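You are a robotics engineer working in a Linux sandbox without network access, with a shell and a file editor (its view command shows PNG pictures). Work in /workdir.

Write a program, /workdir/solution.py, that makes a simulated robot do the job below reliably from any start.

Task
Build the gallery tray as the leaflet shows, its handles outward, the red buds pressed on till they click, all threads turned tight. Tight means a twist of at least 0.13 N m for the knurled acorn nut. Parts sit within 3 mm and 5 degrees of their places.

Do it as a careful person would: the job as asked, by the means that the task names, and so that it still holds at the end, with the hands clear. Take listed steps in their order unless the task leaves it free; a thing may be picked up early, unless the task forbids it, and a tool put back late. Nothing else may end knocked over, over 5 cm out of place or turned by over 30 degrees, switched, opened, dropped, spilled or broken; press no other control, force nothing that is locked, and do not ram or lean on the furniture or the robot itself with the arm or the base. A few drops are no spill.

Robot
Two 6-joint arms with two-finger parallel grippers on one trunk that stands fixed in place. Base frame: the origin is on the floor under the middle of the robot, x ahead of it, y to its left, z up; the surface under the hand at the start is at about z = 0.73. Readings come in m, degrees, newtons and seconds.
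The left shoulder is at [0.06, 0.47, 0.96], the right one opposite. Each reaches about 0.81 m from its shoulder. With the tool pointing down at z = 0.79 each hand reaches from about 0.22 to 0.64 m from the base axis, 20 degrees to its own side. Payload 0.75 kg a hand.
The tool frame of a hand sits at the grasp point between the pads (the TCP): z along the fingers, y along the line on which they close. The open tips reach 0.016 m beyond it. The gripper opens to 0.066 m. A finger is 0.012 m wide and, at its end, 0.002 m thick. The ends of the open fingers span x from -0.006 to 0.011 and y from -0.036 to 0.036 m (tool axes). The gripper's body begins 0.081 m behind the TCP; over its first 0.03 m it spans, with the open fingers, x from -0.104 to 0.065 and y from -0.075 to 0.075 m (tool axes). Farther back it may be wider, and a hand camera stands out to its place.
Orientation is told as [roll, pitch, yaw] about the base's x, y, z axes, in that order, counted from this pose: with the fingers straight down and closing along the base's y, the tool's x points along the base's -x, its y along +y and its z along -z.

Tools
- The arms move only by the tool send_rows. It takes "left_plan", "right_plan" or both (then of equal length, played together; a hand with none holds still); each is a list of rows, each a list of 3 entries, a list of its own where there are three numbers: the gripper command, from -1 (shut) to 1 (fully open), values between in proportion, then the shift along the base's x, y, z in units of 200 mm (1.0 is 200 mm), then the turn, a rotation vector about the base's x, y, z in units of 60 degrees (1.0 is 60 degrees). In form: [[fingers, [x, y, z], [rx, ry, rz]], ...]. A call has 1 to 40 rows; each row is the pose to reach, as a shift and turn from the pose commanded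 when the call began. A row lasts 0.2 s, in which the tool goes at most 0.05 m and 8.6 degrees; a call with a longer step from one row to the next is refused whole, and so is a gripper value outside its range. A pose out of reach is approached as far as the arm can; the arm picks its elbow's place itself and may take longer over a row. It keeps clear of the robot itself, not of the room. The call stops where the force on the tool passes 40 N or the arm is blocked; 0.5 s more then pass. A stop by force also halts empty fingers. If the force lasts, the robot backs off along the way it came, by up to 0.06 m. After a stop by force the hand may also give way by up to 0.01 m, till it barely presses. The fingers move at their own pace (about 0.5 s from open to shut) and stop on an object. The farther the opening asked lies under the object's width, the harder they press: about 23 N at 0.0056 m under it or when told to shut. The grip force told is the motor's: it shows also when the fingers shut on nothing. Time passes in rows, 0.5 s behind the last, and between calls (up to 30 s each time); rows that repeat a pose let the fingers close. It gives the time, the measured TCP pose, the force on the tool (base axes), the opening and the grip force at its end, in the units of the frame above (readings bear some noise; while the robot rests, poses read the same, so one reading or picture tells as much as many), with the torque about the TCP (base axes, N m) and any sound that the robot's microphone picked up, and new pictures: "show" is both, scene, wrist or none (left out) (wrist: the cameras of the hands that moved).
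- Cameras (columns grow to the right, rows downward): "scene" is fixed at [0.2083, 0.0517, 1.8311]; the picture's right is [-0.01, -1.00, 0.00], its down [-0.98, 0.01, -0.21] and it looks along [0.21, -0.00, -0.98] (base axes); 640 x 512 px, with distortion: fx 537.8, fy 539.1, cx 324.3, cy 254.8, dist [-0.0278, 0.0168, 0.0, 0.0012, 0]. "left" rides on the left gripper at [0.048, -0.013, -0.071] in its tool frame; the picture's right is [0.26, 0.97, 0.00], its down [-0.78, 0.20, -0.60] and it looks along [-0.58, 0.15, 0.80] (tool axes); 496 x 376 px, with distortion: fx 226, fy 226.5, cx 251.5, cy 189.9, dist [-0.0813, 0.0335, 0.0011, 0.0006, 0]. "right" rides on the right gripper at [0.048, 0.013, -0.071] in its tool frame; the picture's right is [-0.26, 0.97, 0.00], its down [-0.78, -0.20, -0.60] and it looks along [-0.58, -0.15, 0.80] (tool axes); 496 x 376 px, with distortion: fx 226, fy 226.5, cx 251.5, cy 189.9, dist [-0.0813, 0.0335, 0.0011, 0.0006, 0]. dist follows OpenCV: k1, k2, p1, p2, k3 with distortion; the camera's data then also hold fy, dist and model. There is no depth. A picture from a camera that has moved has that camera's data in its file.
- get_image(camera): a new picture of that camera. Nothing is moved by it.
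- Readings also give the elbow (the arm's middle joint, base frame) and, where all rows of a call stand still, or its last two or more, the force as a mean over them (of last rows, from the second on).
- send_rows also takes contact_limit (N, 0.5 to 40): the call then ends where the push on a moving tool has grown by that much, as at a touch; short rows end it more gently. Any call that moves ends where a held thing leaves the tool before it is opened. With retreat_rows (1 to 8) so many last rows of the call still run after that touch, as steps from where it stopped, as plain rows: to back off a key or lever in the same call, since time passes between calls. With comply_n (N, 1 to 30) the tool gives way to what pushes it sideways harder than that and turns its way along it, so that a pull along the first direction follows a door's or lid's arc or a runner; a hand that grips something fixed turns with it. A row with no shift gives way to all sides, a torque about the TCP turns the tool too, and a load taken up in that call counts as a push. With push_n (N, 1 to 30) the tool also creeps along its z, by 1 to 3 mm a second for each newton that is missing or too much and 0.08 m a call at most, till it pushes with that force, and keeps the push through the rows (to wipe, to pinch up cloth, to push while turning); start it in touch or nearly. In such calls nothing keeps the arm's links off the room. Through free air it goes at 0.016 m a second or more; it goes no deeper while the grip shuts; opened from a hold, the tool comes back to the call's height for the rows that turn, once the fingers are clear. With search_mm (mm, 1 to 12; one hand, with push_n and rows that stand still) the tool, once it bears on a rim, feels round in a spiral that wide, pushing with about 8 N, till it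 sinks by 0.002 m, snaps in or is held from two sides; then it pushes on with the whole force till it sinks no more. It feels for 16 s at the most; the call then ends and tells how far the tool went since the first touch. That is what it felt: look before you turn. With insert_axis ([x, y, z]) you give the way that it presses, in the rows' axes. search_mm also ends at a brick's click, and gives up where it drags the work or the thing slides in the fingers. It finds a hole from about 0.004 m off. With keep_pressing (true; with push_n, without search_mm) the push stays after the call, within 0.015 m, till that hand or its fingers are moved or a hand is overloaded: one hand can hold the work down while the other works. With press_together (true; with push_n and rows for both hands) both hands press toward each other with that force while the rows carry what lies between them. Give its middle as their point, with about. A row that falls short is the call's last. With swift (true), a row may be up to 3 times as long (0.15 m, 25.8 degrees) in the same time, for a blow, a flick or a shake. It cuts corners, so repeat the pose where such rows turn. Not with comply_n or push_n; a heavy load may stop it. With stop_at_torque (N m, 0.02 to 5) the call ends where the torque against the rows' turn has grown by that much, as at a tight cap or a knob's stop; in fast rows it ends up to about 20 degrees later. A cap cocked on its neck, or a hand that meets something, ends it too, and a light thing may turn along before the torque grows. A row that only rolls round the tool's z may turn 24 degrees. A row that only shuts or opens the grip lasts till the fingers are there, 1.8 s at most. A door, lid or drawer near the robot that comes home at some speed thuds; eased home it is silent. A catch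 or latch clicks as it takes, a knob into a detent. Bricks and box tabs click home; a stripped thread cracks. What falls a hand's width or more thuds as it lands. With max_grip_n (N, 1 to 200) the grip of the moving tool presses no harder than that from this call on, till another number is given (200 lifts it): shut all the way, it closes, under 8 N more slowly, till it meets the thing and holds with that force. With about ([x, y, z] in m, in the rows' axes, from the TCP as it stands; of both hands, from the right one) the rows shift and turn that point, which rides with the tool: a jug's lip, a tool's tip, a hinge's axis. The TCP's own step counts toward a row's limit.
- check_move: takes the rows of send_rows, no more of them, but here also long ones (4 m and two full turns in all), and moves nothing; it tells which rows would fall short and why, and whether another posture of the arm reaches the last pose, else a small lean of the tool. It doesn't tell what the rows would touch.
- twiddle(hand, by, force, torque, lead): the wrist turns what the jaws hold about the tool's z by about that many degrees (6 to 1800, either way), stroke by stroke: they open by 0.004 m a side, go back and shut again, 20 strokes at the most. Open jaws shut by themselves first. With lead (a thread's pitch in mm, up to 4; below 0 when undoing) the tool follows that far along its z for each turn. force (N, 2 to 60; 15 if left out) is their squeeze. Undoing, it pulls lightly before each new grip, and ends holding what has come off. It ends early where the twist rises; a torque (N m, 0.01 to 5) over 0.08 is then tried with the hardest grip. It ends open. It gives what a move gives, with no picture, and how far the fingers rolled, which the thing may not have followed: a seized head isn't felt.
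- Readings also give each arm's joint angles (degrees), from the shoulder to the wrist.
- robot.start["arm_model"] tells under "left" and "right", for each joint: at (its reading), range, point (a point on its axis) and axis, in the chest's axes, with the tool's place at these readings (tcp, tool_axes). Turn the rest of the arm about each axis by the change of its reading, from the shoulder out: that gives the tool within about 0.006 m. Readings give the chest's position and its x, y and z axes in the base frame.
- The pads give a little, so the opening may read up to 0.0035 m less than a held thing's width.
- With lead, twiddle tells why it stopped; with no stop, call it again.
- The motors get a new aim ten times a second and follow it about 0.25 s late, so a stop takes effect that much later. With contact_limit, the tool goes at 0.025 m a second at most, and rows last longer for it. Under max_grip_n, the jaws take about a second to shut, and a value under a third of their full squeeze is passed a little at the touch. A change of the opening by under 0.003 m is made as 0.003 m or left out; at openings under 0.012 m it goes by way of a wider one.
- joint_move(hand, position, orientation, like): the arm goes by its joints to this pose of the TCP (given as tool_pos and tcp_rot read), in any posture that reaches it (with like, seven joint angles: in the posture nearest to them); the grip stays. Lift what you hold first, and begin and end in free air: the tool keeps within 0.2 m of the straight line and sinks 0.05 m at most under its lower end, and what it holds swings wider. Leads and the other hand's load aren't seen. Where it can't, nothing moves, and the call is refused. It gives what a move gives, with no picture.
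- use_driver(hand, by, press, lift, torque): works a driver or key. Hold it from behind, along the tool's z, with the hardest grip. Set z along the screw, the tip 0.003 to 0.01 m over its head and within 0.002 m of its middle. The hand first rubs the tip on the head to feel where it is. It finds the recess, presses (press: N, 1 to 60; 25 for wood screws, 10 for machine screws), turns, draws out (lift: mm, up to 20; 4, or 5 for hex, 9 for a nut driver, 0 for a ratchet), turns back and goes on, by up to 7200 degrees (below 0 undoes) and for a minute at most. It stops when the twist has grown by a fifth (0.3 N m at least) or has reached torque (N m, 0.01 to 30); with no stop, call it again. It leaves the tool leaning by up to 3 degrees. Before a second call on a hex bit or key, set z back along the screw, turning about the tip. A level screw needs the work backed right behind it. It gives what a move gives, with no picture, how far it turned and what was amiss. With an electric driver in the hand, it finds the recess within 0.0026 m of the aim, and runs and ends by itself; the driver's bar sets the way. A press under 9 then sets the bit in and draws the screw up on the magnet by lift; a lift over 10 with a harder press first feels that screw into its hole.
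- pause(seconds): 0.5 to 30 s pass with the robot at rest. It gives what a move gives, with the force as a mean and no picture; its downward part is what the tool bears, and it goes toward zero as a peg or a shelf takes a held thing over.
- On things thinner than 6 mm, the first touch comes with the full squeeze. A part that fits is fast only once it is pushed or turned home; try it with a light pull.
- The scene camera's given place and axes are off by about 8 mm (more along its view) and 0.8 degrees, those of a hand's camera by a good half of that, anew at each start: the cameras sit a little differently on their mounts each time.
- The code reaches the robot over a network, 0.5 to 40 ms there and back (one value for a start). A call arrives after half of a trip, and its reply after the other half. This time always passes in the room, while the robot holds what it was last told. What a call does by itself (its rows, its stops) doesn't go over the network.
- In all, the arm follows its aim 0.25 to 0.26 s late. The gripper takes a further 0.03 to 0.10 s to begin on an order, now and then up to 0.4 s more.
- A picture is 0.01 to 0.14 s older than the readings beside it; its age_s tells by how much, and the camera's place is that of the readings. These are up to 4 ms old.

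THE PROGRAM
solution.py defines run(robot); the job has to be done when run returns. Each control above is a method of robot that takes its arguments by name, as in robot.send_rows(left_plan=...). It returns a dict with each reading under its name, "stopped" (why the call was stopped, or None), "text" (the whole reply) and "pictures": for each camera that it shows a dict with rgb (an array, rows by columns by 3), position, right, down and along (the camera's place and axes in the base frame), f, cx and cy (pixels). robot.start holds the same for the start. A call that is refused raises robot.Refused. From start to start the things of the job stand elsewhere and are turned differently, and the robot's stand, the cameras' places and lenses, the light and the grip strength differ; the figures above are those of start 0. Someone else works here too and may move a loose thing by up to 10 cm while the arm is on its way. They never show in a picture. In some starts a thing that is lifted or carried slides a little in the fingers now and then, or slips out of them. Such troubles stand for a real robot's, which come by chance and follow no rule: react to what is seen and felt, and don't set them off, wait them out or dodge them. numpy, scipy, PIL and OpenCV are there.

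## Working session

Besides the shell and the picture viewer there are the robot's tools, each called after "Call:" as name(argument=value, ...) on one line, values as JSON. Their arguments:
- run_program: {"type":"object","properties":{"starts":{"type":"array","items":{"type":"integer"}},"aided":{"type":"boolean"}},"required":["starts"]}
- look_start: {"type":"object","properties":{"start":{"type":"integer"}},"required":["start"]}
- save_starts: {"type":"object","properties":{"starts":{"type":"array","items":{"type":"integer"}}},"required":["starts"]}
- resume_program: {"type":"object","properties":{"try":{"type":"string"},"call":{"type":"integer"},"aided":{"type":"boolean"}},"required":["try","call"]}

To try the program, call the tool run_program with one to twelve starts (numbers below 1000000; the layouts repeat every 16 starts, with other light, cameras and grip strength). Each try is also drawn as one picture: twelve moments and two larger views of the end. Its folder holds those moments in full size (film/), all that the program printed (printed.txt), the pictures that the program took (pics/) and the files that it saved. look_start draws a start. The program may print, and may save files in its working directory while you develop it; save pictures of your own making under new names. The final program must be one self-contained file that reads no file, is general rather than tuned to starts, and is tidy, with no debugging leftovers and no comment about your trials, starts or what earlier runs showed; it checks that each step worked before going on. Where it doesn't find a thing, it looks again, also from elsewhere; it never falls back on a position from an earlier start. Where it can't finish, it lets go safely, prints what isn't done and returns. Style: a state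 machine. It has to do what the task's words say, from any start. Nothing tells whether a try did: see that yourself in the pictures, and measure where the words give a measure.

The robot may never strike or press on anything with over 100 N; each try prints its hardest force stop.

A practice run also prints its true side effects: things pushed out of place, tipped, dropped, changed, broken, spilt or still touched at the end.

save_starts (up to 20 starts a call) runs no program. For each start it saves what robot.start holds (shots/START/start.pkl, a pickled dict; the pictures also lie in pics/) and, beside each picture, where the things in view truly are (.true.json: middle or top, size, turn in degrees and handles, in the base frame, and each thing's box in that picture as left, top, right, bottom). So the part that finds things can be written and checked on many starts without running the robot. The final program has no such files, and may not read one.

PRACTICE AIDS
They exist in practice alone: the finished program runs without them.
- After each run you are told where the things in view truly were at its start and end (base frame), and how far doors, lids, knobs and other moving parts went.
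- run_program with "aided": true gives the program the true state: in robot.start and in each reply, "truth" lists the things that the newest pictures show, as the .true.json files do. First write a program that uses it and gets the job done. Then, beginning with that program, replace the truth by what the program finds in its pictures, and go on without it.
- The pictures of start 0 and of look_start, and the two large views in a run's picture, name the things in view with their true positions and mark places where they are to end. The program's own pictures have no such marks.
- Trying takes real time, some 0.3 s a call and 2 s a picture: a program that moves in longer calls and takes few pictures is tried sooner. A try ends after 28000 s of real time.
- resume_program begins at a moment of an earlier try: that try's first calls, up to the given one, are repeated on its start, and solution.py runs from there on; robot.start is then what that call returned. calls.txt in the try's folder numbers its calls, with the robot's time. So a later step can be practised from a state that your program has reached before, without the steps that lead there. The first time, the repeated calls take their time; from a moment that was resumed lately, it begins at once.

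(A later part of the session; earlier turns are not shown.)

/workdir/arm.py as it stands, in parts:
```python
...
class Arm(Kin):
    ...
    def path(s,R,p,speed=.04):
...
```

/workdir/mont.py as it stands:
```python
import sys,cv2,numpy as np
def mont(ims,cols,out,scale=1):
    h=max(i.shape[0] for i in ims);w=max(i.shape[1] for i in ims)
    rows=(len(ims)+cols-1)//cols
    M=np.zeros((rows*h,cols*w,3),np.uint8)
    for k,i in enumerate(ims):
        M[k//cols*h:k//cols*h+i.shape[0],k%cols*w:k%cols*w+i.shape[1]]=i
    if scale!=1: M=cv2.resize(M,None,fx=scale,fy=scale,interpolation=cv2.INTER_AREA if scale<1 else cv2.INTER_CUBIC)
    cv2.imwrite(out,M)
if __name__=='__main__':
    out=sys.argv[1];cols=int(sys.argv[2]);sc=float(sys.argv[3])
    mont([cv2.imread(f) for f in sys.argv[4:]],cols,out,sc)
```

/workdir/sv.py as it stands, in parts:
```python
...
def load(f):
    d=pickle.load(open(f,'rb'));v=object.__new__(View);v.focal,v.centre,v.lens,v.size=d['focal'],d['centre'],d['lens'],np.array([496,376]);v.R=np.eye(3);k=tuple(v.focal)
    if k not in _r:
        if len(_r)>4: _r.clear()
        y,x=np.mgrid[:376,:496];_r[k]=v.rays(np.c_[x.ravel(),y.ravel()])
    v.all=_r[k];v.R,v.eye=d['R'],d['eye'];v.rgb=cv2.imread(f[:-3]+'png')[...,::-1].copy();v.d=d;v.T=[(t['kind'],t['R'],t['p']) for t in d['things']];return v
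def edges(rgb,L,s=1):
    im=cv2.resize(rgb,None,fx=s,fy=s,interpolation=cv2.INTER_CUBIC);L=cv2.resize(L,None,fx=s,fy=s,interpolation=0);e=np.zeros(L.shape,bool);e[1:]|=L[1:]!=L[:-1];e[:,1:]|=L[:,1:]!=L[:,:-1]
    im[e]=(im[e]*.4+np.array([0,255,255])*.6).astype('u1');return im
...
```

View /workdir/runs/035_start37/film.png

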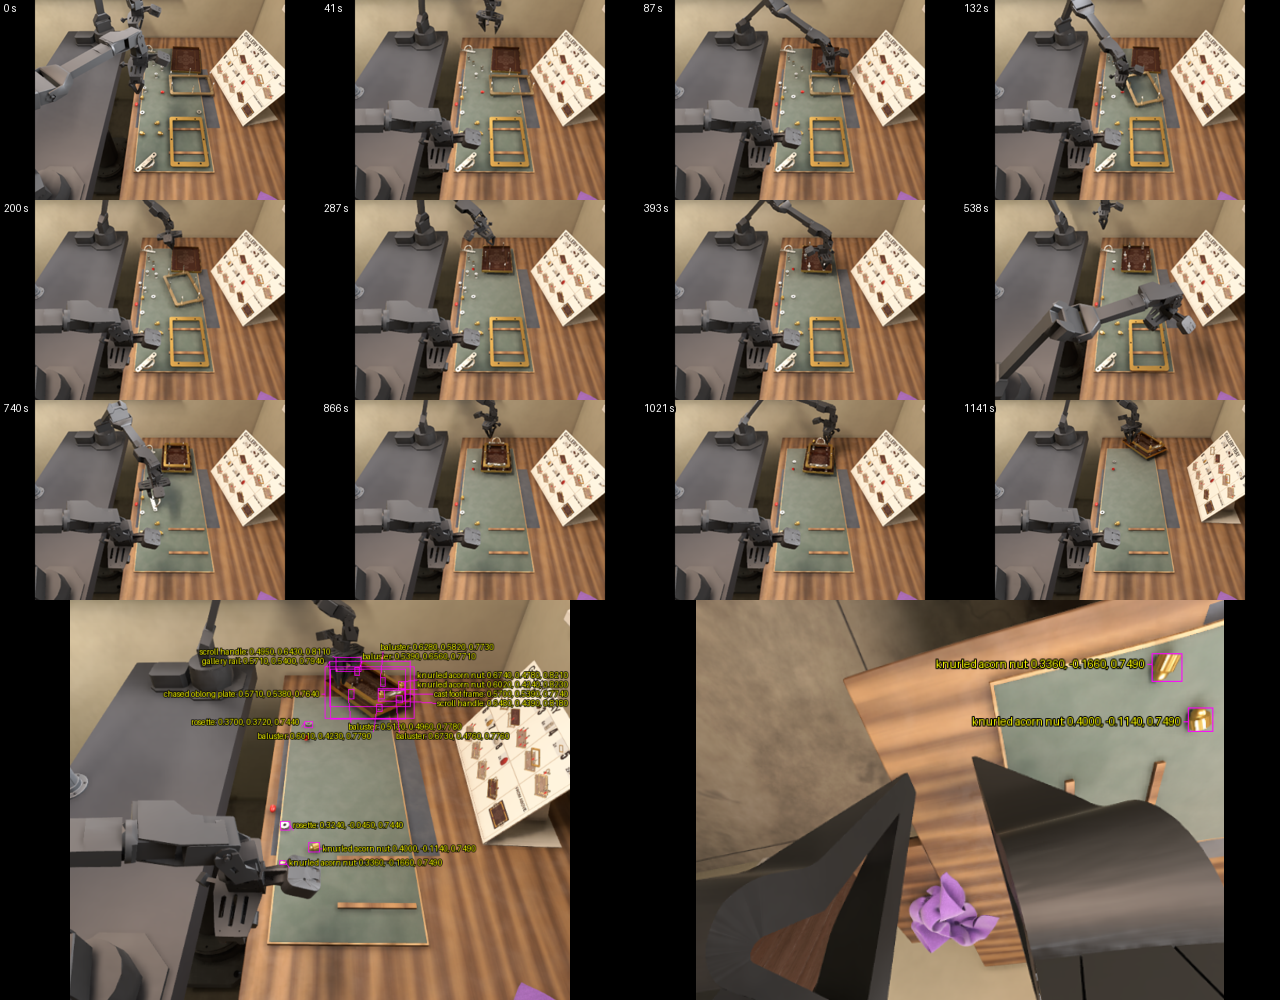

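```bash
cd /workdir; pkill -f l5.py; cat > lab.sh <<'EOF'
#!/bin/bash
# label all runs of batch $1
ls runs | grep "^$1_" | xargs -P2 -n1 python l5.py > v/l5.log 2>&1
EOF
chmod +x lab.sh; (nohup ./lab.sh 035 > /dev/null 2>&1 &); ./tt 035_start37 560 725 150 | cut -c1-130
```

```text
 560 794.8 go l 1 [503.9 268.6 841.6] miss [0.1 0. -1.2] [-0.1 0.5 -0. ] op18.5 Fz-2
 561 795.8 line_up 0.8 [-0.8 0.2 0. ] h3.6
 562 797.5 sink 827.6 miss 9.9 off [-1.2 0.3 0.8] op18.5 Fz12
 563 797.5 look l 563 rail:0.54/7 hand*:0.69/207 | handle[0.7 1.8 0. ]t2/2
 564 803.4 wiggle miss [-1. -0.1 -5.5]
 565 803.4 look l 565 rail:0.41/11X hand*:0.74/201 | handle[0.1 1.1 -0.5]t1/1
 565 803.4 slip_on -> True
 565 803.4 engage -> True
 565 803.4 push_home []
 566 804.7 go l 1 [504.2 268.1 824.5] miss [-0.4 -0. -1.1] [0.1 0.6 -0.4] T op18.3 Fz1
 567 805.6 go l 1 [504.2 268.1 818. ] miss [0.7 -0.8 3.7] [-0.1 0.3 -0.4] T op18.3 Fz9
 568 806.5 fingers [0.0243] -> 24.3
 569 808.2 go l 1 [504.4 267.2 878.9] miss [0.5 -0.6 1.5] [0.1 0.1 -0.1] op24.3 Fz-3
 570 808.2 look l 570 plat:0.11/55X rail:0.44/125X/s22 fram:0.00/17X balu:0.50/26X | frame[0.3 0.6 0. ]t0/0
 570 808.2 attach [handle@[507 267 803],seat-handle[-112 0]]
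 570 808.2 ===== handle
 570 808.2 ===== nut
 570 808.2 transfer [[nut@[413 -158 746],nut@[327 -162 750],nut@[315 46 748],nut@[410 -109 750]]]
 570 808.2 grasp [nut@[413 -158 746],[left,right]]
 572 816.7 go l 1 [310. 460. 950.] miss [1.2 1.6 -0.3] [0.7 -1. -0.2] op24.3 Fz-0
 574 820.6 look r 574 | 
 576 825.4 look r 576 | 
 578 828.2 line_up 0.4 [0.2 -0.3 0. ] h6.7
 580 830.5 sink 759.1 miss 0.3 off [0.2 -0.4 0.2] op31.5 Fz1
 581 831.4 fingers [] -> 17.2
 581 831.4 put_down [right]
 583 837.6 look r 583 plat:0.35/80X rail:0.71/63 fram:0.49/86X/s15 hand:0.26/20X nut*:0.39/46X | frame[-0.4 1.3 0. ]t0/0 nut[-3. 0
 587 842.8 fingers [0.0272] -> 27.0
 588 844.3 ===== nut
 588 844.3 grasp [nut@[379 83 740],[left]]
 590 853.9 go l 2 [379.7 83.6 791.9] miss [0.2 1.8 2. ] [0.4 -0.8 -0.4] op31.3 Fz2
 591 853.9 look l 591 plat:0.58/30 rail:0.25/40X balu:0.37/21X bud:0.13/29X | 
 592 855.7 go l 1 [378.8 81.3 791.9] miss [-0.4 0.3 1.3] [0. -0. 0.1] op31.3 Fz2
 593 857.3 go l 1 [378.8 81.3 762.9] miss [-1.7 2.1 -0.7] [0.3 0.2 0.2] op31.3 Fz2
 594 858.2 line_up 0.3 [-0.3 0.2 0. ] h4.1
 595 859.3 sink 757.9 miss -0.0 off [-0.1 0.2 -0. ] op31.3 Fz2
 596 860.2 fingers [] -> 16.6
 596 860.2 mount [[seat-nut[112 45],seat-nut[-112 45],seat-nut[-112 -45],seat-nut[112 -45]]]
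 596 860.2 engage []
 597 866.4 go l 3 [469.3 494.2 863. ] miss [2.8 -0.6 0.5] [-0.4 0.3 0.4] op16.5 Fz2
 598 866.4 look l 598 plat:0.87/34 rail:0.68/230 fram:0.20/23X balu:0.46/28X bud:0.11/40X nut*:0.58/57 | frame[-1.4 0.7 0. ]t0/0 n
 599 868.0 go l 1 [468.3 493.7 848.6] miss [1.2 -1.1 0.6] [-0.1 0.5 0.1] op16.5 Fz2
 600 868.0 look l 600 plat:0.90/30 rail:0.71/194 fram:0.04/19X hand:0.45/141X bud:0.19/36X nut*:0.62/51 | frame[-1.2 0.5 0. ]t0/0 
 600 868.0 feel_in [0]
 601 869.6 go l 1 [466.6 490.4 841. ] miss [0.4 -2.5 0.3] [-0.1 0.6 -0.1] op16.5 Fz2
 602 870.5 line_up 0.7 [-0.6 -0.3 0. ] h4.0
 603 872.0 sink 832.0 miss 4.0 off [-2.6 -0.5 -1. ] op16.5 Fz6
 604 873.1 go l 1 [468.3 493.5 839.5] miss [-1.1 -0.5 0.6] [-0.1 0.6 0.4] op16.5 Fz-3
 609 877.7 line_up 1.3 [-1.3 -0.3 0. ] h3.8
 610 879.2 sink 830.0 miss 5.8 off [-2.4 -1.6 -1.2] op16.5 Fz6
 611 885.0 wiggle miss [-1.6 -1.3 -4.6]
 611 885.0 feel_in -> True
 611 885.0 engage -> True
 612 888.1 roll 308 q6 -158 twist 0.127 op 16.5 [466.9 492. 831.7]
 613 888.8 attach [nut@[467 492 813],seat-nut[112 45]]
 614 890.0 fingers [0.0245] -> 24.6
 614 890.0 tighten [seat-nut[112 45]]
 615 893.3 roll -317 q6 158 twist -0.081 op 24.6 [466.8 491.3 833.1]
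 616 894.2 go l 1 [468.9 493.1 828.7] miss [0.4 -0.7 0.7] [-0.5 0.3 0.2] T op24.4 Fz3
 617 895.1 fingers [] -> 16.5
 618 899.6 roll 316 q6 -158 twist 0.086 op 16.5 [467.6 493.2 828.1]
 619 900.6 fingers [0.0245] -> 24.4
 620 903.9 roll -316 q6 157 twist -0.086 op 24.4 [465.1 489.2 826.6]
 621 904.8 go l 1 [468.9 493.1 828.7] miss [2.1 -0.9 2.8] [-0.5 0.2 0.1] T op24.4 Fz-1
 622 905.5 fingers [] -> 16.5
 623 910.1 roll 316 q6 -158 twist 0.073 op 16.6 [468.6 494.5 831.1]
 624 911.0 fingers [0.0245] -> 24.6
 625 914.4 roll -316 q6 158 twist -0.058 op 24.6 [472.3 494.4 839. ]
 626 915.7 go l 1 [468.9 493.1 828.7] miss [0.7 -1. 0.5] [-0.2 -0.1 0.1] T op24.6 Fz2
 627 916.6 fingers [] -> 0.0
 627 916.6 leave [seat-nut[112 45]]
 628 917.8 fingers [0.007] -> 6.0
 629 919.3 go l 1 [467.1 491.8 866.2] miss [0.5 -0.2 0.3] [-0.1 0.3 -0. ] op6.0 Fz-4
 630 919.3 forget [frame@[510 380 740]]
 630 919.3 look l 630 plat:0.00/71X rail:0.03/256X fram:0.00/14X hand:0.00/122X nut:0.00/44X balu:0.00/25X bud:0.16/34X | frame[-2
 630 919.3 forget [nut@[469 493 810]]
 630 919.3 SETBACK the nut is not on its stud
 631 920.4 fingers [0.013] -> 13.0
 632 921.9 go l 1 [467.9 491.4 901.3] miss [1.5 0.1 2. ] [-0.1 0.1 -0.1] op13.0 Fz-3
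 632 921.9 ===== nut
 633 923.9 go l 1 [502.6 401.8 893.5] miss [1.6 -0.5 3.5] [-0.2 -0. -0.1] op65.9 Fz2
 634 923.9 look l 634 bud:0.01/24X | 
 634 923.9 forget [frame@[533 369 740]]
 635 926.4 go l 1 [612. 358.9 893.5] miss [1.6 -0.2 3.3] [-0.3 0.1 0. ] op65.9 Fz-1
 636 926.4 look l 636 | 
 636 926.4 forget [frame@[530 372 740]]
 637 930.2 go l 1 [366.1 356. 893.5] miss [-0.4 0.3 2.4] [0.5 -0.8 0.2] op65.9 Fz0
 638 930.2 look l 638 fing*:0.46/54X bud:0.24/39X | 
 638 930.2 forget [frame@[534 374 728]]
 639 936.8 go l 1 [553.2 511.4 885.4] miss [0.8 0.2 0.7] [-1.2 -0.6 -0.5] op65.9 Fz-0
 640 936.8 look l 640 | 
 640 936.8 forget [frame@[534 374 728]]
 641 941.3 go l 1 [366.3 190.9 893.5] miss [-0. 0.3 0.4] [-0.3 -0.4 -0.3] op65.9 Fz0
 642 941.3 add baluster@[473 400 741] t6
 642 941.3 look l 642 bud:0.43/40X | 
 642 941.3 forget [frame@[535 375 728]]
 643 947.3 go l 1 [615.3 199. 885.4] miss [1.9 1. -0.5] [-0.3 0.8 -0. ] op65.9 Fz1
 644 947.3 look l 644 fing*:0.46/54X | 
 644 947.3 ===== baluster
 644 947.3 ===== rail
 644 947.3 ===== handle
 644 947.3 ===== nut
 644 947.3 transfer [[nut@[325 -161 751],nut@[315 46 748],nut@[411 -109 750]]]
 644 947.3 grasp [nut@[315 46 748],[left,right]]
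 645 955.7 go l 2 [317.6 57.9 785.3] miss [-2.9 6. -1.3] [0.3 0. -0.1] op30.9 Fz3
 646 955.7 look l 646 nut:0.19/27X | 
 647 957.8 go l 1 [318. 59.1 784.1] miss [0.2 2.7 -0.5] [0.2 -0. 0.3] op30.9 Fz2
 648 959.1 go l 1 [318. 59.1 764.9] miss [-1.1 0.6 -0.2] [0.2 0.1 0.1] op30.9 Fz4
 649 960.2 line_up 0.5 [-0.5 0.1 0. ] h3.2
 650 961.3 sink 759.9 miss -0.4 off [-0.6 -0. -0.4] op30.9 Fz3
 651 962.2 fingers [] -> 17.2
 651 962.2 put_down [left]
 652 968.7 go l 3 [346. 99.2 778.5] miss [-0.1 -1.1 -0.3] [-0.8 -0.1 -0. ] op17.2 Fz1
 653 968.7 look l 653 nut*:0.70/48 | nut[-0.2 1.3 -0.1]t12/13
 654 970.3 go l 1 [345.1 98.6 760. ] miss [-0.1 -1.3 0.4] [-0.8 0.3 -0.2] op17.2 Fz1
 655 971.8 go l 1 [345.1 98.6 754. ] miss [-0.1 -1.3 2.6] [-0.6 0. -0.3] T op17.2 Fz3
 656 972.8 fingers [0.0272] -> 27.0
 657 974.3 go l 1 [345. 97.4 789.9] miss [-0.3 -1. 1.2] [-0.4 0.1 -0.6] op27.0 Fz-4
 657 974.3 ===== nut
 657 974.3 grasp [nut@[353 105 740],[left]]
 658 981.5 go l 3 [353.3 104.9 791.9] miss [1.2 1.6 -0.5] [1. -0.4 0.2] op31.1 Fz2
 659 981.5 look l 659 plat:0.72/14 rail:0.36/37X | 
 660 983.3 go l 1 [351.4 103. 791.4] miss [-3. -2.8 -1. ] [0.5 0.2 0.1] op31.1 Fz1
 661 984.8 go l 1 [351.4 103. 763. ] miss [0.2 -0.9 -1.6] [0.1 -0.1 0.1] op31.1 Fz1
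 661 984.8 line_up 0.8 [-0.7 0.2 0. ] h3.4
 662 986.0 sink 758.0 miss 0.2 off [-0.5 -0.3 0.2] op31.1 Fz2
 663 986.9 fingers [] -> 17.8
 663 986.9 mount [[seat-nut[112 45],seat-nut[-112 45],seat-nut[-112 -45],seat-nut[112 -45]]]
 663 986.9 engage []
 664 993.4 go l 3 [588.5 474.5 863.9] miss [2.1 -3.8 0.6] [-0.4 0.9 -0.3] op17.8 Fz1
 665 993.4 look l 665 plat:0.71/172 rail:0.49/344X/s77 fram:0.09/35X hand:0.31/107X/s18 balu:0.00/16X balu:0.20/19X nut*:0.49/42X 
 666 995.1 go l 1 [587.8 475.5 848. ] miss [4.6 -3.2 8.4] [-0.7 -0.2 -0.2] op17.8 Fz-0
 667 995.1 look l 667 plat:0.80/150 rail:0.49/316X/s92 fram:0.00/19X hand:0.43/118X balu:0.10/29X nut*:0.43/43X | frame[-0.7 -0.5 
 667 995.1 feel_in [0]
 668 997.0 go l 1 [585.8 472.7 840.1] miss [4.2 -3.7 8.5] [-0.6 0. -0.3] op17.8 Fz0
 669 998.1 go l 1 [585.8 472.7 840.1] miss [5.1 -1.2 9.2] [-0.6 -0.1 0. ] op17.8 Fz0
 670 999.3 go l 1 [585.8 472.7 840.1] miss [4.6 -3.6 7.7] [-0.6 -0.2 0. ] op17.8 Fz-0
 675 1003.8 line_up 1.6 [-0.2 -1.6 0. ] h33.5
 676 1007.2 sink 831.1 miss 4.7 off [-0.5 -2.9 -0.2] op17.8 Fz6
 677 1008.5 go l 1 [587.6 475.7 839.4] miss [0.4 -3. -4. ] [-0.4 0.9 -0.5] op17.8 Fz-3
 678 1009.4 go l 1 [587.6 475.7 839.4] miss [0.2 1. -2.3] [-0.3 0.8 0. ] op17.8 Fz-2
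 680 1011.2 line_up 1.0 [-0.6 0.8 0. ] h5.5
 681 1012.8 sink 829.9 miss 3.0 off [-2.3 0.7 -3.1] op17.8 Fz4
 681 1012.8 feel_in -> True
 681 1012.8 engage -> True
 682 1015.9 roll 307 q6 -157 twist 0.074 op 16.6 [584.4 475.8 831. ]
 683 1016.6 attach [nut@[583 475 813],seat-nut[112 -45]]
 684 1017.5 fingers [0.0245] -> 24.7
 684 1017.5 tighten [seat-nut[112 -45]]
 685 1020.9 roll -316 q6 157 twist -0.117 op 24.7 [585.6 473.5 833.8]
 686 1022.2 go l 1 [587.3 475.9 828.7] miss [3.3 -0.4 2.7] [-0.2 0.2 0.1] T op24.7 Fz-1
 687 1023.1 fingers [] -> 16.5
 688 1028.8 roll 316 q6 -158 twist 0.122 op 16.5 [584.6 481.3 831.5]
 689 1030.2 fingers [0.0245] -> 24.4
 690 1033.5 roll -316 q6 157 twist -0.071 op 24.7 [588. 473. 837.6]
 691 1034.9 go l 1 [587.3 475.9 828.7] miss [-2.1 -0.4 -0.5] [-0. 1. -0.2] T op24.4 Fz0
 692 1035.8 fingers [] -> 17.5
 693 1040.3 roll 316 q6 -157 twist 0.109 op 17.3 [585.3 475.1 826.9]
 694 1041.6 fingers [0.0245] -> 24.3
 695 1044.9 roll -316 q6 157 twist -0.116 op 24.3 [585.4 478.6 826.2]
 696 1046.0 go l 1 [587.3 475.9 828.7] miss [-1.3 -1.4 -0.7] [-0.1 0.8 -0.3] T op24.3 Fz-3
 697 1046.9 fingers [] -> 17.5
 698 1051.4 roll 316 q6 -157 twist 0.084 op 16.5 [583.7 476.6 828.9]
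 699 1052.8 fingers [0.0245] -> 24.4
 700 1056.3 roll -315 q6 157 twist -0.068 op 24.4 [587.9 473.1 838.1]
 701 1057.6 go l 1 [587.3 475.9 828.7] miss [-1.5 -0.2 -0.9] [-0.1 0.8 -0. ] T op24.4 Fz1
 702 1058.5 fingers [] -> 16.6
 703 1062.6 roll 316 q6 -157 twist 0.067 op 16.5 [587.2 478.8 826.2]
 704 1063.5 fingers [0.0245] -> 24.4
 705 1066.8 roll -316 q6 155 twist -1.432 op 22.7 [585.9 416.2 826.7]
 706 1070.0 go l 1 [587.3 475.9 828.7] miss [0.5 -59.2 -0.1] [-1.8 0.1 -7.4] T op22.9 Fz-7
 707 1070.9 fingers [] -> 16.1
 708 1075.1 !! stopped in row 13 (left hand): the held thing left the tool
 708 1075.1 SETBACK stopped in row 13 (left hand): the held thing left the tool
 709 1076.0 fingers [0.007] -> 6.0
 710 1078.0 go l 1 [587.6 481.2 896.2] miss [6. 0.2 12.6] [-0. -2.2 0.3] op6.0 Fz-3
 710 1078.0 ===== nut
 710 1078.0 tighten [seat-nut[112 -45]]
 712 1087.8 go l 2 [587.3 475.9 858.7] miss [2. -4.1 5.6] [-1.7 0.4 -0.6] op24.1 Fz1
 713 1088.5 roll -1 q6 158 twist -0.033 op 24.1 [589.3 471.9 864.2]
 714 1090.6 go l 1 [587.3 475.9 828.7] miss [2.6 -4.4 7.7] [-1.8 0.3 -0.2] T op24.1 Fz2
 715 1091.5 fingers [] -> 0.0
 715 1091.5 leave [seat-nut[112 -45]]
 716 1092.5 fingers [0.007] -> 6.0
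 717 1094.0 go l 1 [590.2 471.6 874.9] miss [4.5 -2.8 9. ] [-1.8 0.1 0.2] op6.0 Fz-3
 718 1094.0 forget [frame@[530 369 740]]
 718 1094.0 look l 718 plat:0.01/221X rail:0.00/414X fram:0.00/31X hand:0.00/77X hand:0.00/64X balu:0.00/21X nut:0.00/32X balu:0.0
 718 1094.0 forget [nut@[587 476 810]]
 718 1094.0 SETBACK the nut is not on its stud
 719 1095.2 fingers [0.013] -> 13.0
 720 1096.5 go l 1 [594.7 468.8 900.8] miss [5.1 -3.6 12. ] [-1.5 -0.3 0. ] op13.0 Fz-2
 720 1096.5 ===== nut
 721 1098.7 go l 1 [533.3 378.9 893.5] miss [1.9 0.4 8.2] [-1.3 0.8 0.1] op65.8 Fz-1
 722 1098.7 forget [baluster@[473 401 740]]
 722 1098.7 look l 722 balu:0.00/37X | 
 722 1098.7 drag [plate@[570 541 751],[515.4 393.4 740. ]]
 722 1098.7 grasp [plate@[570 541 751],[left]]
 723 1101.9 go l 2 [491.4 487.2 797.9] miss [0.8 0.4 11.6] [-1.4 0.7 0.3] op13.8 Fz2
 724 1101.9 look l 724 plat:0.83/130 rail:0.40/94X fram:0.00/9X balu:0.32/18X | frame[1.5 1.5 -6. ]t3/3
 725 1103.2 go l 1 [491.2 487.1 798.1] miss [0. -1. 9.1] [-1.6 1. 0.1] op13.8 Fz1
```

```bash
cd /workdir; ./tt 035_start38 520 800 250 | grep -v "go l . .*] op\|line_up\|add \|transfer\|put_down\|mount \|engage \[" | sed 's/frame\[[^]]*\]t[0-9/]*//' | cut -c1-135 | head -150
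```

```text
 520 802.8 look l 520 plat:0.89/65 rail:0.76/77 hand:0.06/30X | 
 530 819.3 sink 758.0 miss 2.6 off [-1.8 7.6 3.2] op30.8 Fz8
 531 820.2 fingers [] -> 16.7
 533 826.3 forget [rosette@[305 196 733]]
 533 826.3 look l 533 plat:0.93/41 rail:0.77/264 fram:0.10/23X nut*:0.55/48 |  nut[-0.9 2.6 -0.6]t7/10
 535 828.2 look l 535 plat:0.00/38X rail:0.77/227 fram:0.00/19X hand:0.43/211X balu:0.44/27X nut*:0.76/44 |  nut[-0.9 2.5 -1.3]t17/9
 535 828.2 SETBACK the nut has turned in the fingers
 538 833.7 look l 538 nut*:0.50/45X | nut[-0.2 2.1 0.4]t1/9
 540 837.4 look l 540 nut*:0.53/45 | nut[-1. 1.4 1.9]t2/9
 543 842.5 go l 1 [350.5 84.4 753.3] miss [0.5 -0. 7.5] [-0.7 1. -0.1] T op16.6 Fz2
 544 843.5 fingers [0.0266] -> 26.6
 546 845.9 fingers [0.0336] -> 33.6
 547 847.8 ===== nut
 547 847.8 grasp [nut@[352 79 740],[left]]
 549 851.6 look l 549 plat:0.95/104 rail:0.73/113 fram:0.34/18X hand:0.07/104X balu:0.47/17X | 
 559 866.7 sink 757.7 miss 2.8 off [-1.4 7.8 3.3] op30.4 Fz6
 560 867.6 fingers [] -> 16.9
 562 873.4 look l 562 plat:0.87/41 rail:0.77/261 fram:0.14/23X balu:0.30/24X nut*:0.61/45 |  nut[-0.7 2.7 -0.6]t14/8
 564 875.1 look l 564 plat:0.31/38X rail:0.80/226 fram:0.11/16X hand:0.39/207X balu:0.50/26X nut*:0.55/43 |  nut[-0.8 1.9 -0.5]t13/7
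 564 875.1 SETBACK the nut has turned in the fingers
 567 880.7 forget [baluster@[300 187 730]]
 567 880.7 look l 567 plat:0.80/30 balu:0.13/65X nut*:0.79/43 | nut[-0.1 1.5 3. ]t3/7
 570 886.2 go l 1 [350.3 107.3 754.1] miss [1.4 0.5 8.4] [-0.9 0.9 -0. ] T op16.9 Fz1
 571 887.1 fingers [0.0269] -> 26.9
 573 889.4 fingers [0.0339] -> 33.8
 574 891.3 ===== nut
 574 891.3 grasp [nut@[353 100 740],[left]]
 576 893.1 look l 576 plat:0.83/49 rail:0.43/19X balu:0.18/17X nut:0.47/48X | 
 578 895.0 look l 578 fing*:0.29/51X plat:0.64/138 rail:0.71/160/s17 fram:0.17/15X | 
 580 897.1 look l 580 plat:0.84/53 rail:0.29/20X fram:0.25/6X balu:0.00/16X rose:0.29/30X | 
 590 910.0 sink 758.0 miss 1.2 off [-6.6 5.5 1.4] op30.8 Fz4
 591 911.0 fingers [] -> 16.6
 593 914.5 look l 593 plat:0.70/89 rail:0.46/280X fram:0.12/12X hand:0.48/211X nut:0.47/22X balu:0.36/25X rose:0.43/36X nut*:0.60/52 | 
 595 916.4 look l 595 plat:0.90/98 rail:0.47/232X hand:0.36/208X balu:0.29/29X rose:0.23/37X nut*:0.51/52 | nut[-0.6 3.5 0.6]t2/2
 595 916.4 feel_in [0]
 603 926.9 sink 830.4 miss 7.6 off [2.4 -2.7 2.6] op16.6 Fz2
 610 934.9 sink 832.0 miss 3.8 off [-1.3 -0.9 0.5] op16.6 Fz1
 610 934.9 feel_in -> True
 610 934.9 engage -> True
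 611 938.0 roll 307 q6 -156 twist 0.059 op 16.6 [418.6 198. 832.3]
 612 938.8 attach [nut@[423 197 815],seat-nut[-112 45]]
 613 940.0 fingers [0.0245] -> 24.5
 613 940.0 tighten [seat-nut[-112 45]]
 614 943.3 roll -314 q6 157 twist -0.006 op 24.5 [420.1 197.1 829.3]
 615 944.2 go l 1 [425.3 194.3 828.7] miss [0.1 -2. 3.4] [-0.3 0. -0.2] T op24.5 Fz-2
 616 945.2 fingers [] -> 15.5
 617 950.1 roll 316 q6 -156 twist 0.067 op 15.5 [428.8 193. 831.8]
 618 951.0 fingers [0.0245] -> 24.5
 619 954.4 roll -314 q6 156 twist -0.050 op 24.5 [425.8 193. 832.3]
 620 955.3 go l 1 [425.3 194.3 828.7] miss [-0.9 -0.6 1.5] [-0.2 -0.1 -0.1] T op24.5 Fz1
 621 956.2 fingers [] -> 17.0
 622 960.8 roll 316 q6 -157 twist 0.061 op 16.4 [425.7 193.5 828.5]
 623 962.1 fingers [0.0245] -> 24.4
 624 965.4 roll -315 q6 155 twist -0.082 op 24.4 [423.6 191.2 826.3]
 625 966.3 go l 1 [425.3 194.3 828.7] miss [-1.9 -3.4 -2.1] [-0.2 0.2 -1.3] T op24.5 Fz-8
 626 967.4 fingers [] -> 14.0
 627 971.2 !! stopped in row 8 (left hand): the held thing left the tool
 627 971.2 SETBACK stopped in row 8 (left hand): the held thing left the tool
 628 972.5 fingers [0.007] -> 6.0
 629 974.4 ===== nut
 629 974.4 tighten [seat-nut[-112 45]]
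 632 982.3 roll 1 q6 159 twist 0.093 op 24.0 [423.7 193.2 857.9]
 633 984.2 go l 1 [425.3 194.3 828.7] miss [0.8 -2. 24.1] [1.4 0.5 -0. ] T op23.0 Fz36
 634 985.0 !! stopped in row 1 (left hand): the force on the tool passed its limit at 40 N (the readings are from after the stop)
 634 985.0 SETBACK stopped in row 1 (left hand): the force on the tool passed its limit at 40 N (the readings are from after the stop)
 635 985.8 fingers [0.007] -> 6.0
 636 987.5 ===== nut
 636 987.5 tighten [seat-nut[-112 45]]
 638 989.6 roll 1 q6 158 twist 0.036 op 24.0 [420.2 190.9 857.1]
 639 991.5 go l 1 [425.3 194.3 828.7] miss [-5.8 -10.8 11.6] [-1.3 -0.5 -0.9] T op23.2 Fz16
 640 992.4 fingers [] -> 0.0
 640 992.4 leave [seat-nut[-112 45]]
 641 993.4 fingers [0.007] -> 6.0
 643 994.9 look l 643 plat:0.05/129X rail:0.01/201X hand:0.00/49X hand:0.00/199X nut:0.00/44X balu:0.00/23X balu:0.00/32X rose:0.16/27X
 643 994.9 forget [nut@[425 194 810]]
 643 994.9 SETBACK the nut is not on its stud
 644 996.4 fingers [0.013] -> 13.0
 645 997.9 ===== nut
 645 997.9 grasp [nut@[281 -109 747],[left,right]]
 648 1007.5 look r 648 plat:0.32/23X fram:0.00/28X nut:0.29/75X/s18 | 
 650 1012.2 look r 650 fing*:0.03/52X plat:0.00/10X rail:0.40/33X fram:0.00/11X hand:0.00/55X nut:0.37/50X | 
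 652 1017.0 look r 652 nut:0.31/56X | 
 654 1020.8 look r 654 | 
 656 1024.5 look r 656 fram:0.00/7X nut:0.32/75X | 
 658 1028.8 look r 658 nut:0.26/50X | 
 658 1028.8 forget [nut@[278 -110 740]]
 658 1028.8 SETBACK the nut is not where it was
 659 1029.8 fingers [0.066] -> 65.9
 660 1031.3 ===== nut
 660 1031.3 grasp [nut@[304 -161 741],[left,right]]
 662 1035.4 look r 662 | 
 666 1040.4 sink 755.9 miss 0.5 off [0.4 1.8 0.5] op31.0 Fz2
 667 1041.3 fingers [] -> 16.8
 669 1047.0 look r 669 rose:0.25/57X nut*:0.70/55 | nut[-0.9 1.9 1.6]t32/30
 671 1052.9 look r 671 nut*:0.67/54 | nut[-1.4 3.5 1.9]t90/88
 673 1058.6 look r 673 nut*:0.62/55 | nut[-2. 2.9 0.8]t89/89
 676 1062.5 fingers [0.0268] -> 26.8
 678 1064.0 look r 678 plat:0.00/8X | 
 678 1064.0 ===== nut
 678 1064.0 grasp [nut@[363 45 750],[left,right]]
 681 1077.1 look l 681 | 
 690 1087.7 sink 755.2 miss 0.1 off [0.4 4.7 1.4] op31.0 Fz3
 691 1088.7 fingers [] -> 17.6
 694 1098.2 forget [rosette@[332 262 740]]
 694 1098.2 forget [frame@[473 305 740]]
 694 1098.2 look l 694 plat:0.10/90X rail:0.00/14X fram:0.12/59X hand:0.00/24X rose:0.00/47X rose:0.20/32X nut*:0.49/50X |  nut[-1.4 2.
 696 1102.5 forget [nut@[552 245 776]]
 696 1102.5 look l 696 rose:0.18/72X nut:0.05/20X nut*:0.50/55X | nut[-1.2 1.6 -0.9]t2/2
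 698 1105.8 go l 1 [368.1 97. 756.3] miss [-1.6 -0.4 3.4] [-0.1 1.4 -0.4] T op17.6 Fz6
 699 1106.8 fingers [0.0276] -> 26.6
 700 1108.3 ===== nut
 702 1113.8 forget [rosette@[303 194 734]]
 702 1113.8 look l 702 rose:0.00/32X | 
 702 1113.8 forget [frame@[455 315 740]]
 704 1116.3 look l 704 | 
 704 1116.3 forget [frame@[459 312 750]]
 706 1119.1 look l 706 | 
 706 1119.1 ===== baluster
 706 1119.1 ===== rail
 706 1119.1 ===== handle
 706 1119.1 ===== nut
 706 1119.1 grasp [nut@[370 99 740],[left]]
 708 1124.3 look l 708 plat:0.82/147 rail:0.83/112 fram:1.00/5 balu:0.37/28X | 
 713 1130.1 sink 758.1 miss 0.2 off [-0.2 0.3 0.2] op31.6 Fz2
 714 1131.0 fingers [] -> 17.6
 716 1135.8 look l 716 plat:0.00/69X rail:0.69/231 fram:0.27/30X balu:0.29/31X nut*:0.40/61X |  nut[-0.5 4.4 -1.6]t1/1
 718 1137.4 look l 718 rail:0.85/186 fram:0.11/14X hand:0.40/237X balu:0.27/34X nut*:0.46/61X |  nut[-1.4 3.4 -1.1]t0/1
 718 1137.4 feel_in [0]
 721 1141.4 sink 831.0 miss 3.7 off [-0.8 -0.4 -1.3] op17.6 Fz4
 723 1144.1 sink 828.7 miss 3.7 off [-0.5 0.1 -3.6] op17.6 Fz5
 723 1144.1 feel_in -> True
 723 1144.1 engage -> True
 724 1147.4 roll 310 q6 -155 twist 0.023 op 17.6 [381. 407.6 830.9]
 725 1148.1 attach [nut@[381 408 813],seat-nut[112 45]]
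 726 1149.0 fingers [0.0245] -> 24.6
 726 1149.0 tighten [seat-nut[112 45]]
 727 1152.5 roll -311 q6 156 twist -0.076 op 24.6 [380.8 409.3 829.5]
 728 1153.8 go l 1 [381.6 407.2 828.8] miss [-0.6 -0. 2.6] [0. -0.4 0.1] T op24.6 Fz-2
 729 1154.7 fingers [] -> 17.5
 730 1160.2 roll 317 q6 -156 twist 0.026 op 16.8 [382.3 410.8 830.6]
 731 1161.1 fingers [0.0245] -> 24.8
 732 1164.4 roll -314 q6 156 twist -0.096 op 24.8 [382.1 409.7 831.4]
 733 1165.3 go l 1 [381.6 407.2 828.8] miss [0.8 -0.8 2.3] [0.1 -0.7 0. ] T op24.8 Fz1
 734 1166.3 fingers [] -> 16.6
 735 1171.2 roll 317 q6 -155 twist 0.010 op 16.6 [384. 409.5 829.1]
 736 1172.1 fingers [0.0245] -> 24.5
 737 1175.4 roll -314 q6 155 twist -0.017 op 24.5 [384.9 405.3 828. ]
 738 1176.4 go l 1 [381.6 407.2 828.8] miss [-0.3 0.4 1.8] [0.1 -0.3 0. ] T op24.5 Fz-2
 739 1177.3 fingers [] -> 17.0
 740 1181.5 roll 316 q6 -155 twist 0.055 op 16.9 [380. 409.9 830.3]
```

```bash
cd /workdir; rm -f v/m.png; python sv.py 035_start38 535 652 716 035_start37:600; cat src/c_view.py | sed -n 1,202p
```

```text
# ---------------------------------------------------------------- pictures

class Segmenter:
    """A small U-net that scores every second pixel of a hand camera's picture for each class."""

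    WIDTHS = (24, 40, 56, 72)
    DOWN_BLOCKS = (1, 1, 1, 3)
    UP_BLOCKS = (1, 2, 2)

    def __init__(self):
        widths, sizes = self.WIDTHS, [(4, 3, self.WIDTHS[0])]
        for stage, width in enumerate(widths):
            sizes += [(2, widths[stage - 1], width)] * (stage > 0) + [(3, width, width)] * self.DOWN_BLOCKS[stage]
        for stage in (2, 1, 0):
            sizes += [(1, widths[stage + 1], widths[stage])]
            sizes += [(3, widths[stage], widths[stage])] * self.UP_BLOCKS[stage]
        sizes += [(1, widths[0], 32), (1, 32, HOLE + 1)]
        data, at, self.layers = zlib.decompress(base64.b85decode(''.join(WEIGHTS.split()))), 0, []
        for size, inputs, outputs in sizes:
            scale, bias = np.frombuffer(data, '<f4', 2 * outputs, at).reshape(2, -1)
            steps = np.frombuffer(data, 'i1', size * size * inputs * outputs, at + 8 * outputs)
            at += 8 * outputs + len(steps)
            self.layers.append((size, steps.reshape(-1, outputs) * scale, bias))

    def __call__(self, rgb):
        layers = iter(self.layers)

        def convolve(x, rectify=True):
            size, weights, bias = next(layers)
            stride = 2 - size % 2
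            margin = (size - stride) // 2
            x = np.pad(np.maximum(x, 0) if rectify else x, ((margin, margin), (margin, margin), (0, 0)))
            windows = np.lib.stride_tricks.sliding_window_view(x, (size, size), (0, 1))[::stride, ::stride]
            rows = windows.transpose(0, 1, 3, 4, 2).reshape(-1, len(weights))
            return (rows @ weights + bias).reshape(*windows.shape[:2], -1)

        height, width = rgb.shape[:2]
        x = convolve(np.pad(rgb, ((0, -height % 16), (0, -width % 16), (0, 0)), 'edge').astype('f4') / 64 - 1.7, False)
        skips = []
        for stage, blocks in enumerate(self.DOWN_BLOCKS):
            if stage:
                x = convolve(x)
            for _ in range(blocks):
                x = x + convolve(x)
            skips.append(x)
        for stage in (2, 1, 0):
            x = convolve(x).repeat(2, 0).repeat(2, 1) + skips[stage]
            for _ in range(self.UP_BLOCKS[stage]):
                x = x + convolve(x)
        return convolve(convolve(x))[:height // 2, :width // 2]


class Outline:
    """Points on the visible outline of a model, with the class inside each and the picture's normal outward."""

    def __init__(self, points, normals, classes, beyond, weights):
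        self.points, self.normals, self.classes, self.beyond, self.weights = points, normals, classes, beyond, weights


class View:
    """One picture of a hand camera as class maps of half its size. R and eye are the camera's believed pose."""

    def __init__(self, hand, picture, scores):
        self.hand, self.joints, self.opening = hand, hand.joints.copy(), hand.opening
        self.focal = np.array([picture['f'], picture.get('fy', picture['f'])])
        self.centre = np.array([picture['cx'], picture['cy']])
        self.lens = np.array(picture.get('dist', np.zeros(5)), float)
        self.size = np.array(picture['rgb'].shape[1::-1])
        scores = np.ascontiguousarray(scores.transpose(2, 0, 1))
        self.labels, top = scores.argmax(0), scores.max(0)
        second = np.where(scores == top, -99, scores).max(0)
        self.margins = (scores - np.where(scores == top, second, top)).reshape(-1, scores.shape[2])
        self.chances = np.exp(np.maximum(scores - top, -30))
        self.chances /= self.chances.sum(0)
        self.R, self.eye = np.eye(3), np.zeros(3)

    def project(self, points):
        seen = (points - self.eye) @ self.R
        x, y = np.moveaxis(seen[..., :2] / np.maximum(seen[..., 2:], 1e-3), -1, 0)
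        r2 = np.minimum(x * x + y * y, 4)
        k1, k2, p1, p2, _ = self.lens
        gain = 1 + r2 * (k1 + r2 * k2)
        return self.centre + self.focal * np.stack([x * gain + 2 * p1 * x * y + p2 * (r2 + 2 * x * x),
                                                    y * gain + 2 * p2 * x * y + p1 * (r2 + 2 * y * y)], -1)

    def rays(self, pixels):
        matrix = np.array([[self.focal[0], 0, self.centre[0]], [0, self.focal[1], self.centre[1]], [0, 0, 1]])
        flat = cv2.undistortPointsIter(np.asarray(pixels, float).reshape(-1, 1, 2), matrix, self.lens, None, None,
                                       (cv2.TERM_CRITERIA_COUNT, 10, 0)).reshape(-1, 2)
        return unit(np.c_[flat, np.ones(len(flat))]) @ self.R.T

    def shows(self, points, border=3):
        pixels, ahead = self.project(points), (points - self.eye) @ self.R[:, 2]
        inside = ((pixels > border) & (pixels < self.size - 1 - border)).all(-1)
        return inside & (ahead > np.maximum(.02, .5 * np.linalg.norm(points - self.eye, axis=-1)))

    def label_at(self, pixels):
        cells = np.clip((pixels + .5) / 2, 0, self.size // 2 - 1).astype(int)
        return self.labels[cells[..., 1], cells[..., 0]]

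    def outline(self, model, others, reach):
        """The part of a model's outline that is in the picture, within reach (m) and hidden by nothing."""
        kind, R, p = model
        edges = [s.outline((self.eye - p) @ R) for s in SHAPES[kind]]
        own = np.concatenate([s.points[e] for s, e in zip(SHAPES[kind], edges)])
        spans = np.concatenate([s.spans[e] for s, e in zip(SHAPES[kind], edges)])
        points = own @ R.T + p
        distance = np.linalg.norm(points - self.eye, axis=1)
        keep = self.shows(points) & (distance < reach)
        if kind.startswith('finger'):
            keep &= own[:, 2] > -12 * MM
        if keep.sum() < 6:
            return None
        own, points, distance = own[keep], points[keep], distance[keep]
        pixels = self.project(points)
        along = (self.project(points + spans[keep] @ R.T / 100) - pixels) * 100
        normals = unit(along[:, ::-1] * [1, -1])
        sides = np.stack([pixels - .5 * normals, pixels + .5 * normals], 1)
        far, classes, which = (a.reshape(-1, 2) for a in cast([model] + others, self.eye, self.rays(sides)))
        flip = (which[:, 1] == 0) & ((which[:, 0] != 0) | (classes[:, 0] == HOLE) | (far[:, 1] < far[:, 0] - 4 * MM))
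        normals[flip], classes[flip], which[flip] = -normals[flip], classes[flip, ::-1], which[flip, ::-1]
        keep = (which[:, 0] == 0) & (classes[:, 0] != classes[:, 1]) & (far.min(1) > distance - 4 * MM)
        if not kind.startswith('finger'):
            keep &= (self.label_at(pixels + 2 * normals) != FINGER) | (which[:, 1] == 0) | (classes[:, 1] == FINGER)
            keep &= self.label_at(pixels - 2 * normals) != FINGER
        if kind == 'mat':
            keep &= (self.label_at(pixels + 2 * normals) <= MAT) & (self.label_at(pixels - 2 * normals) <= MAT)
        weights = np.minimum(np.linalg.norm(along, axis=1) / 3, 1.5)
        if weights[keep].sum() < 5:
            return None
        return Outline(own[keep], normals[keep], classes[keep, 0], classes[keep, 1], weights[keep])

    def borders(self, pixels, outline, reach):
        """How far along each normal, within reach (pixels), the inner class ends; nan where it doesn't."""
        steps = np.arange(-np.ceil(reach.max()), np.ceil(reach.max()) + 1)
        probes = pixels[:, None] + steps[:, None] * outline.normals[:, None]
        cells = np.clip((probes - .5) / 2, 0, self.size // 2 - 1).astype('f4')
        cells[..., 1] += outline.classes[:, None] * len(self.labels)
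        margin = cv2.remap(self.margins, cells, None, cv2.INTER_LINEAR)
        ends = (margin[:, :-1] > 0) & (margin[:, 1:] <= 0)
        offsets = steps[:-1] + margin[:, :-1] / np.maximum(margin[:, :-1] - margin[:, 1:], 1e-6)
        offsets = np.where(ends & (abs(offsets) < reach[:, None]), offsets, np.inf)
        offsets = offsets[np.arange(len(pixels)), abs(offsets).argmin(1)]
        past = pixels + (np.nan_to_num(offsets, posinf=0) + 1.5)[:, None] * outline.normals
        beyond = self.label_at(past)
        covered = (beyond == FINGER) & (outline.beyond != FINGER) & (outline.classes != FINGER)
        covered |= (outline.classes == MAT) & (beyond != OTHER)
        return np.where(np.isfinite(offsets) & ~covered, offsets, np.nan)


class Fit:
    """A model moved, within its doubt (6 x 6), till its outline lies on the borders of the picture's classes.

    share is how much of the outline then agrees, present how much of it shows the model's classes at all,
    strain how far the move goes against the doubt; information and pull describe the measurement.
    """

    def __init__(self, view, model, doubt, others, reach=.5):
        kind, self.R, self.p = model
        self.shift, self.size, self.share, self.present, self.strain = np.zeros(6), 0., 0., 0., 0.
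        self.bare, self.taken = 0., False
        prior = np.diag([0.] * 6 + [1 / .2 ** 2] + [1 / .12 ** 2] * 2)
        prior[:6, :6] = np.linalg.inv(doubt)
        outline, moved = None, np.inf
        for stage in range(8):
            if moved > 1:
                outline, moved = view.outline((kind, self.R, self.p), others, reach), 0
            if outline is None:
                self.size = 0.
                return
            points = outline.points @ self.R.T + self.p
            pixels = view.project(points)
            slope = ((view.project(points + 1e-5 * np.eye(3)[:, None]) - pixels) * outline.normals).sum(-1).T / 1e-5
            J = np.c_[slope, np.cross(points - self.p, slope), np.ones(len(points)), outline.normals]
            spread = np.sqrt(((J[:, :6] @ doubt) * J[:, :6]).sum(1))
            search = np.maximum(np.minimum(3 * spread + 2, 60) * .55 ** stage, 2.5)
            offsets = view.borders(pixels, outline, search)
            found, offsets, step = np.isfinite(offsets), np.nan_to_num(offsets), np.zeros(9)
            for _ in range(4):
                miss = offsets - J @ step
                weights = found * outline.weights / (.16 * search) ** 2 / (1 + (miss / (.3 * search)) ** 2) / 2
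                H, b = J.T @ (J * weights[:, None]), J.T @ (weights * offsets)
                step = np.linalg.solve(H + prior, b - prior[:, :6] @ self.shift)
            b += H[:, :6] @ self.shift
            self.shift += step[:6]
            self.p, self.R = model[2] + self.shift[:3], turn(self.shift[3:]) @ model[1]
            change = abs(J[:, :6] @ step[:6]).max()
            moved += change
            if search.max() <= 2.5 and change < .5:
                break
        self.size = outline.weights.sum()
        self.share = outline.weights @ (found & (abs(offsets - J @ step) < 1.3)) / self.size
        inner = view.label_at(pixels - 1.5 * outline.normals)
        self.present = outline.weights @ np.isin(inner, CLASSES[kind] + [HOLE]) / self.size
        self.bare = outline.weights @ np.isin(inner, (OTHER, MAT)) / self.size
        self.strain = self.shift @ prior[:6, :6] @ self.shift
        blur = H[:6, 6:] @ np.linalg.inv((H + prior)[6:, 6:])
        H, b = H[:6, :6] - blur @ H[6:, :6], b[:6] - blur @ b[6:]
        floor = np.linalg.inv(np.eye(6) + H @ np.diag([(.08 * MM) ** 2] * 3 + [(.04 * DEG) ** 2] * 3))
        self.information, self.pull = floor @ H, floor @ b
```

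View /workdir/v/m.png

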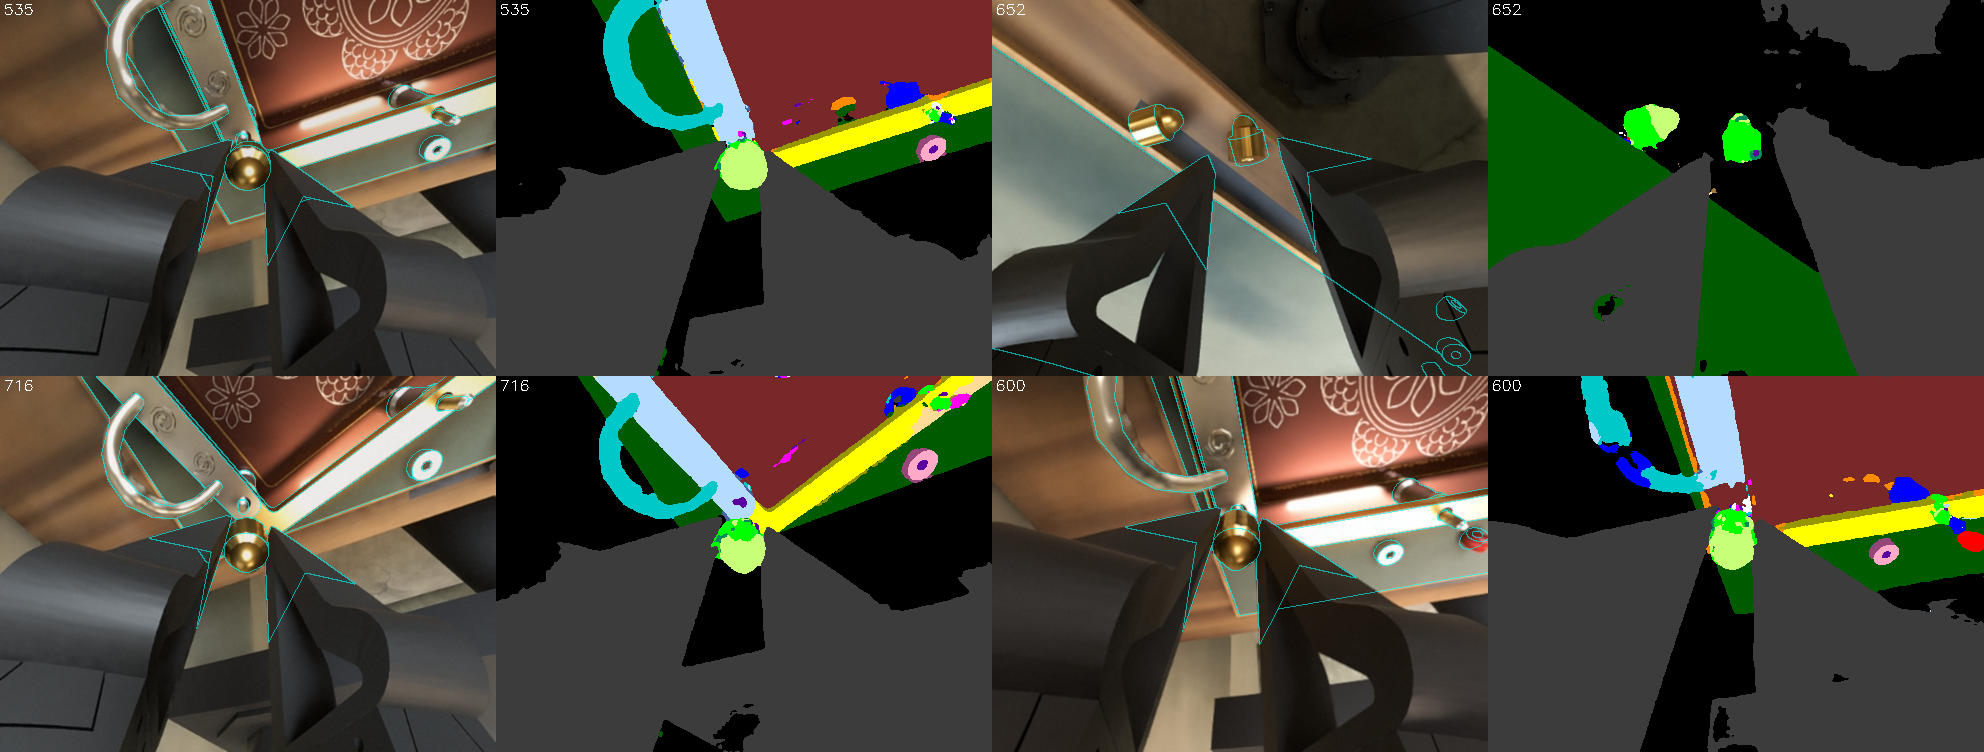

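```bash
cd /workdir; cat v/l5.log; cat > dv.py <<'EOF'
"""dv.py name... : stored labels"""
import sys,numpy as np,cv2,mont,sv,os
ims=[]
for n in sys.argv[1:]:
    if not os.path.exists(f'ds/{n}.npy'): print('no',n);continue
    a=np.load(f'ds/{n}.npy');L=a[...,3];im=sv.edges(a[...,:3].copy(),L.copy());im[L==255]=(im[L==255]*.6+np.array([100,0,100])).astype('u1');im=im[:int(os.environ.get('H',376)),:,::-1].copy();cv2.putText(im,n,(3,14),0,.4,(255,255,255));ims.append(im)
mont.mont(ims,4,'v/m.png')
EOF
sleep 200; cat v/l5.log; rm -f v/m.png; H=250 python dv.py 035_start38_535 035_start38_652 035_start38_716 035_start37_600 035_start37_598 035_start37_570 035_start38_593 035_start38_564
```

```text
035_start37 143 36
035_start38 199 48
035_start39 125 27
035_start40 70 16
035_start37 143 36
035_start38 199 48
035_start39 125 27
035_start40 70 16
035_start42 88 20
035_start41 140 35
```

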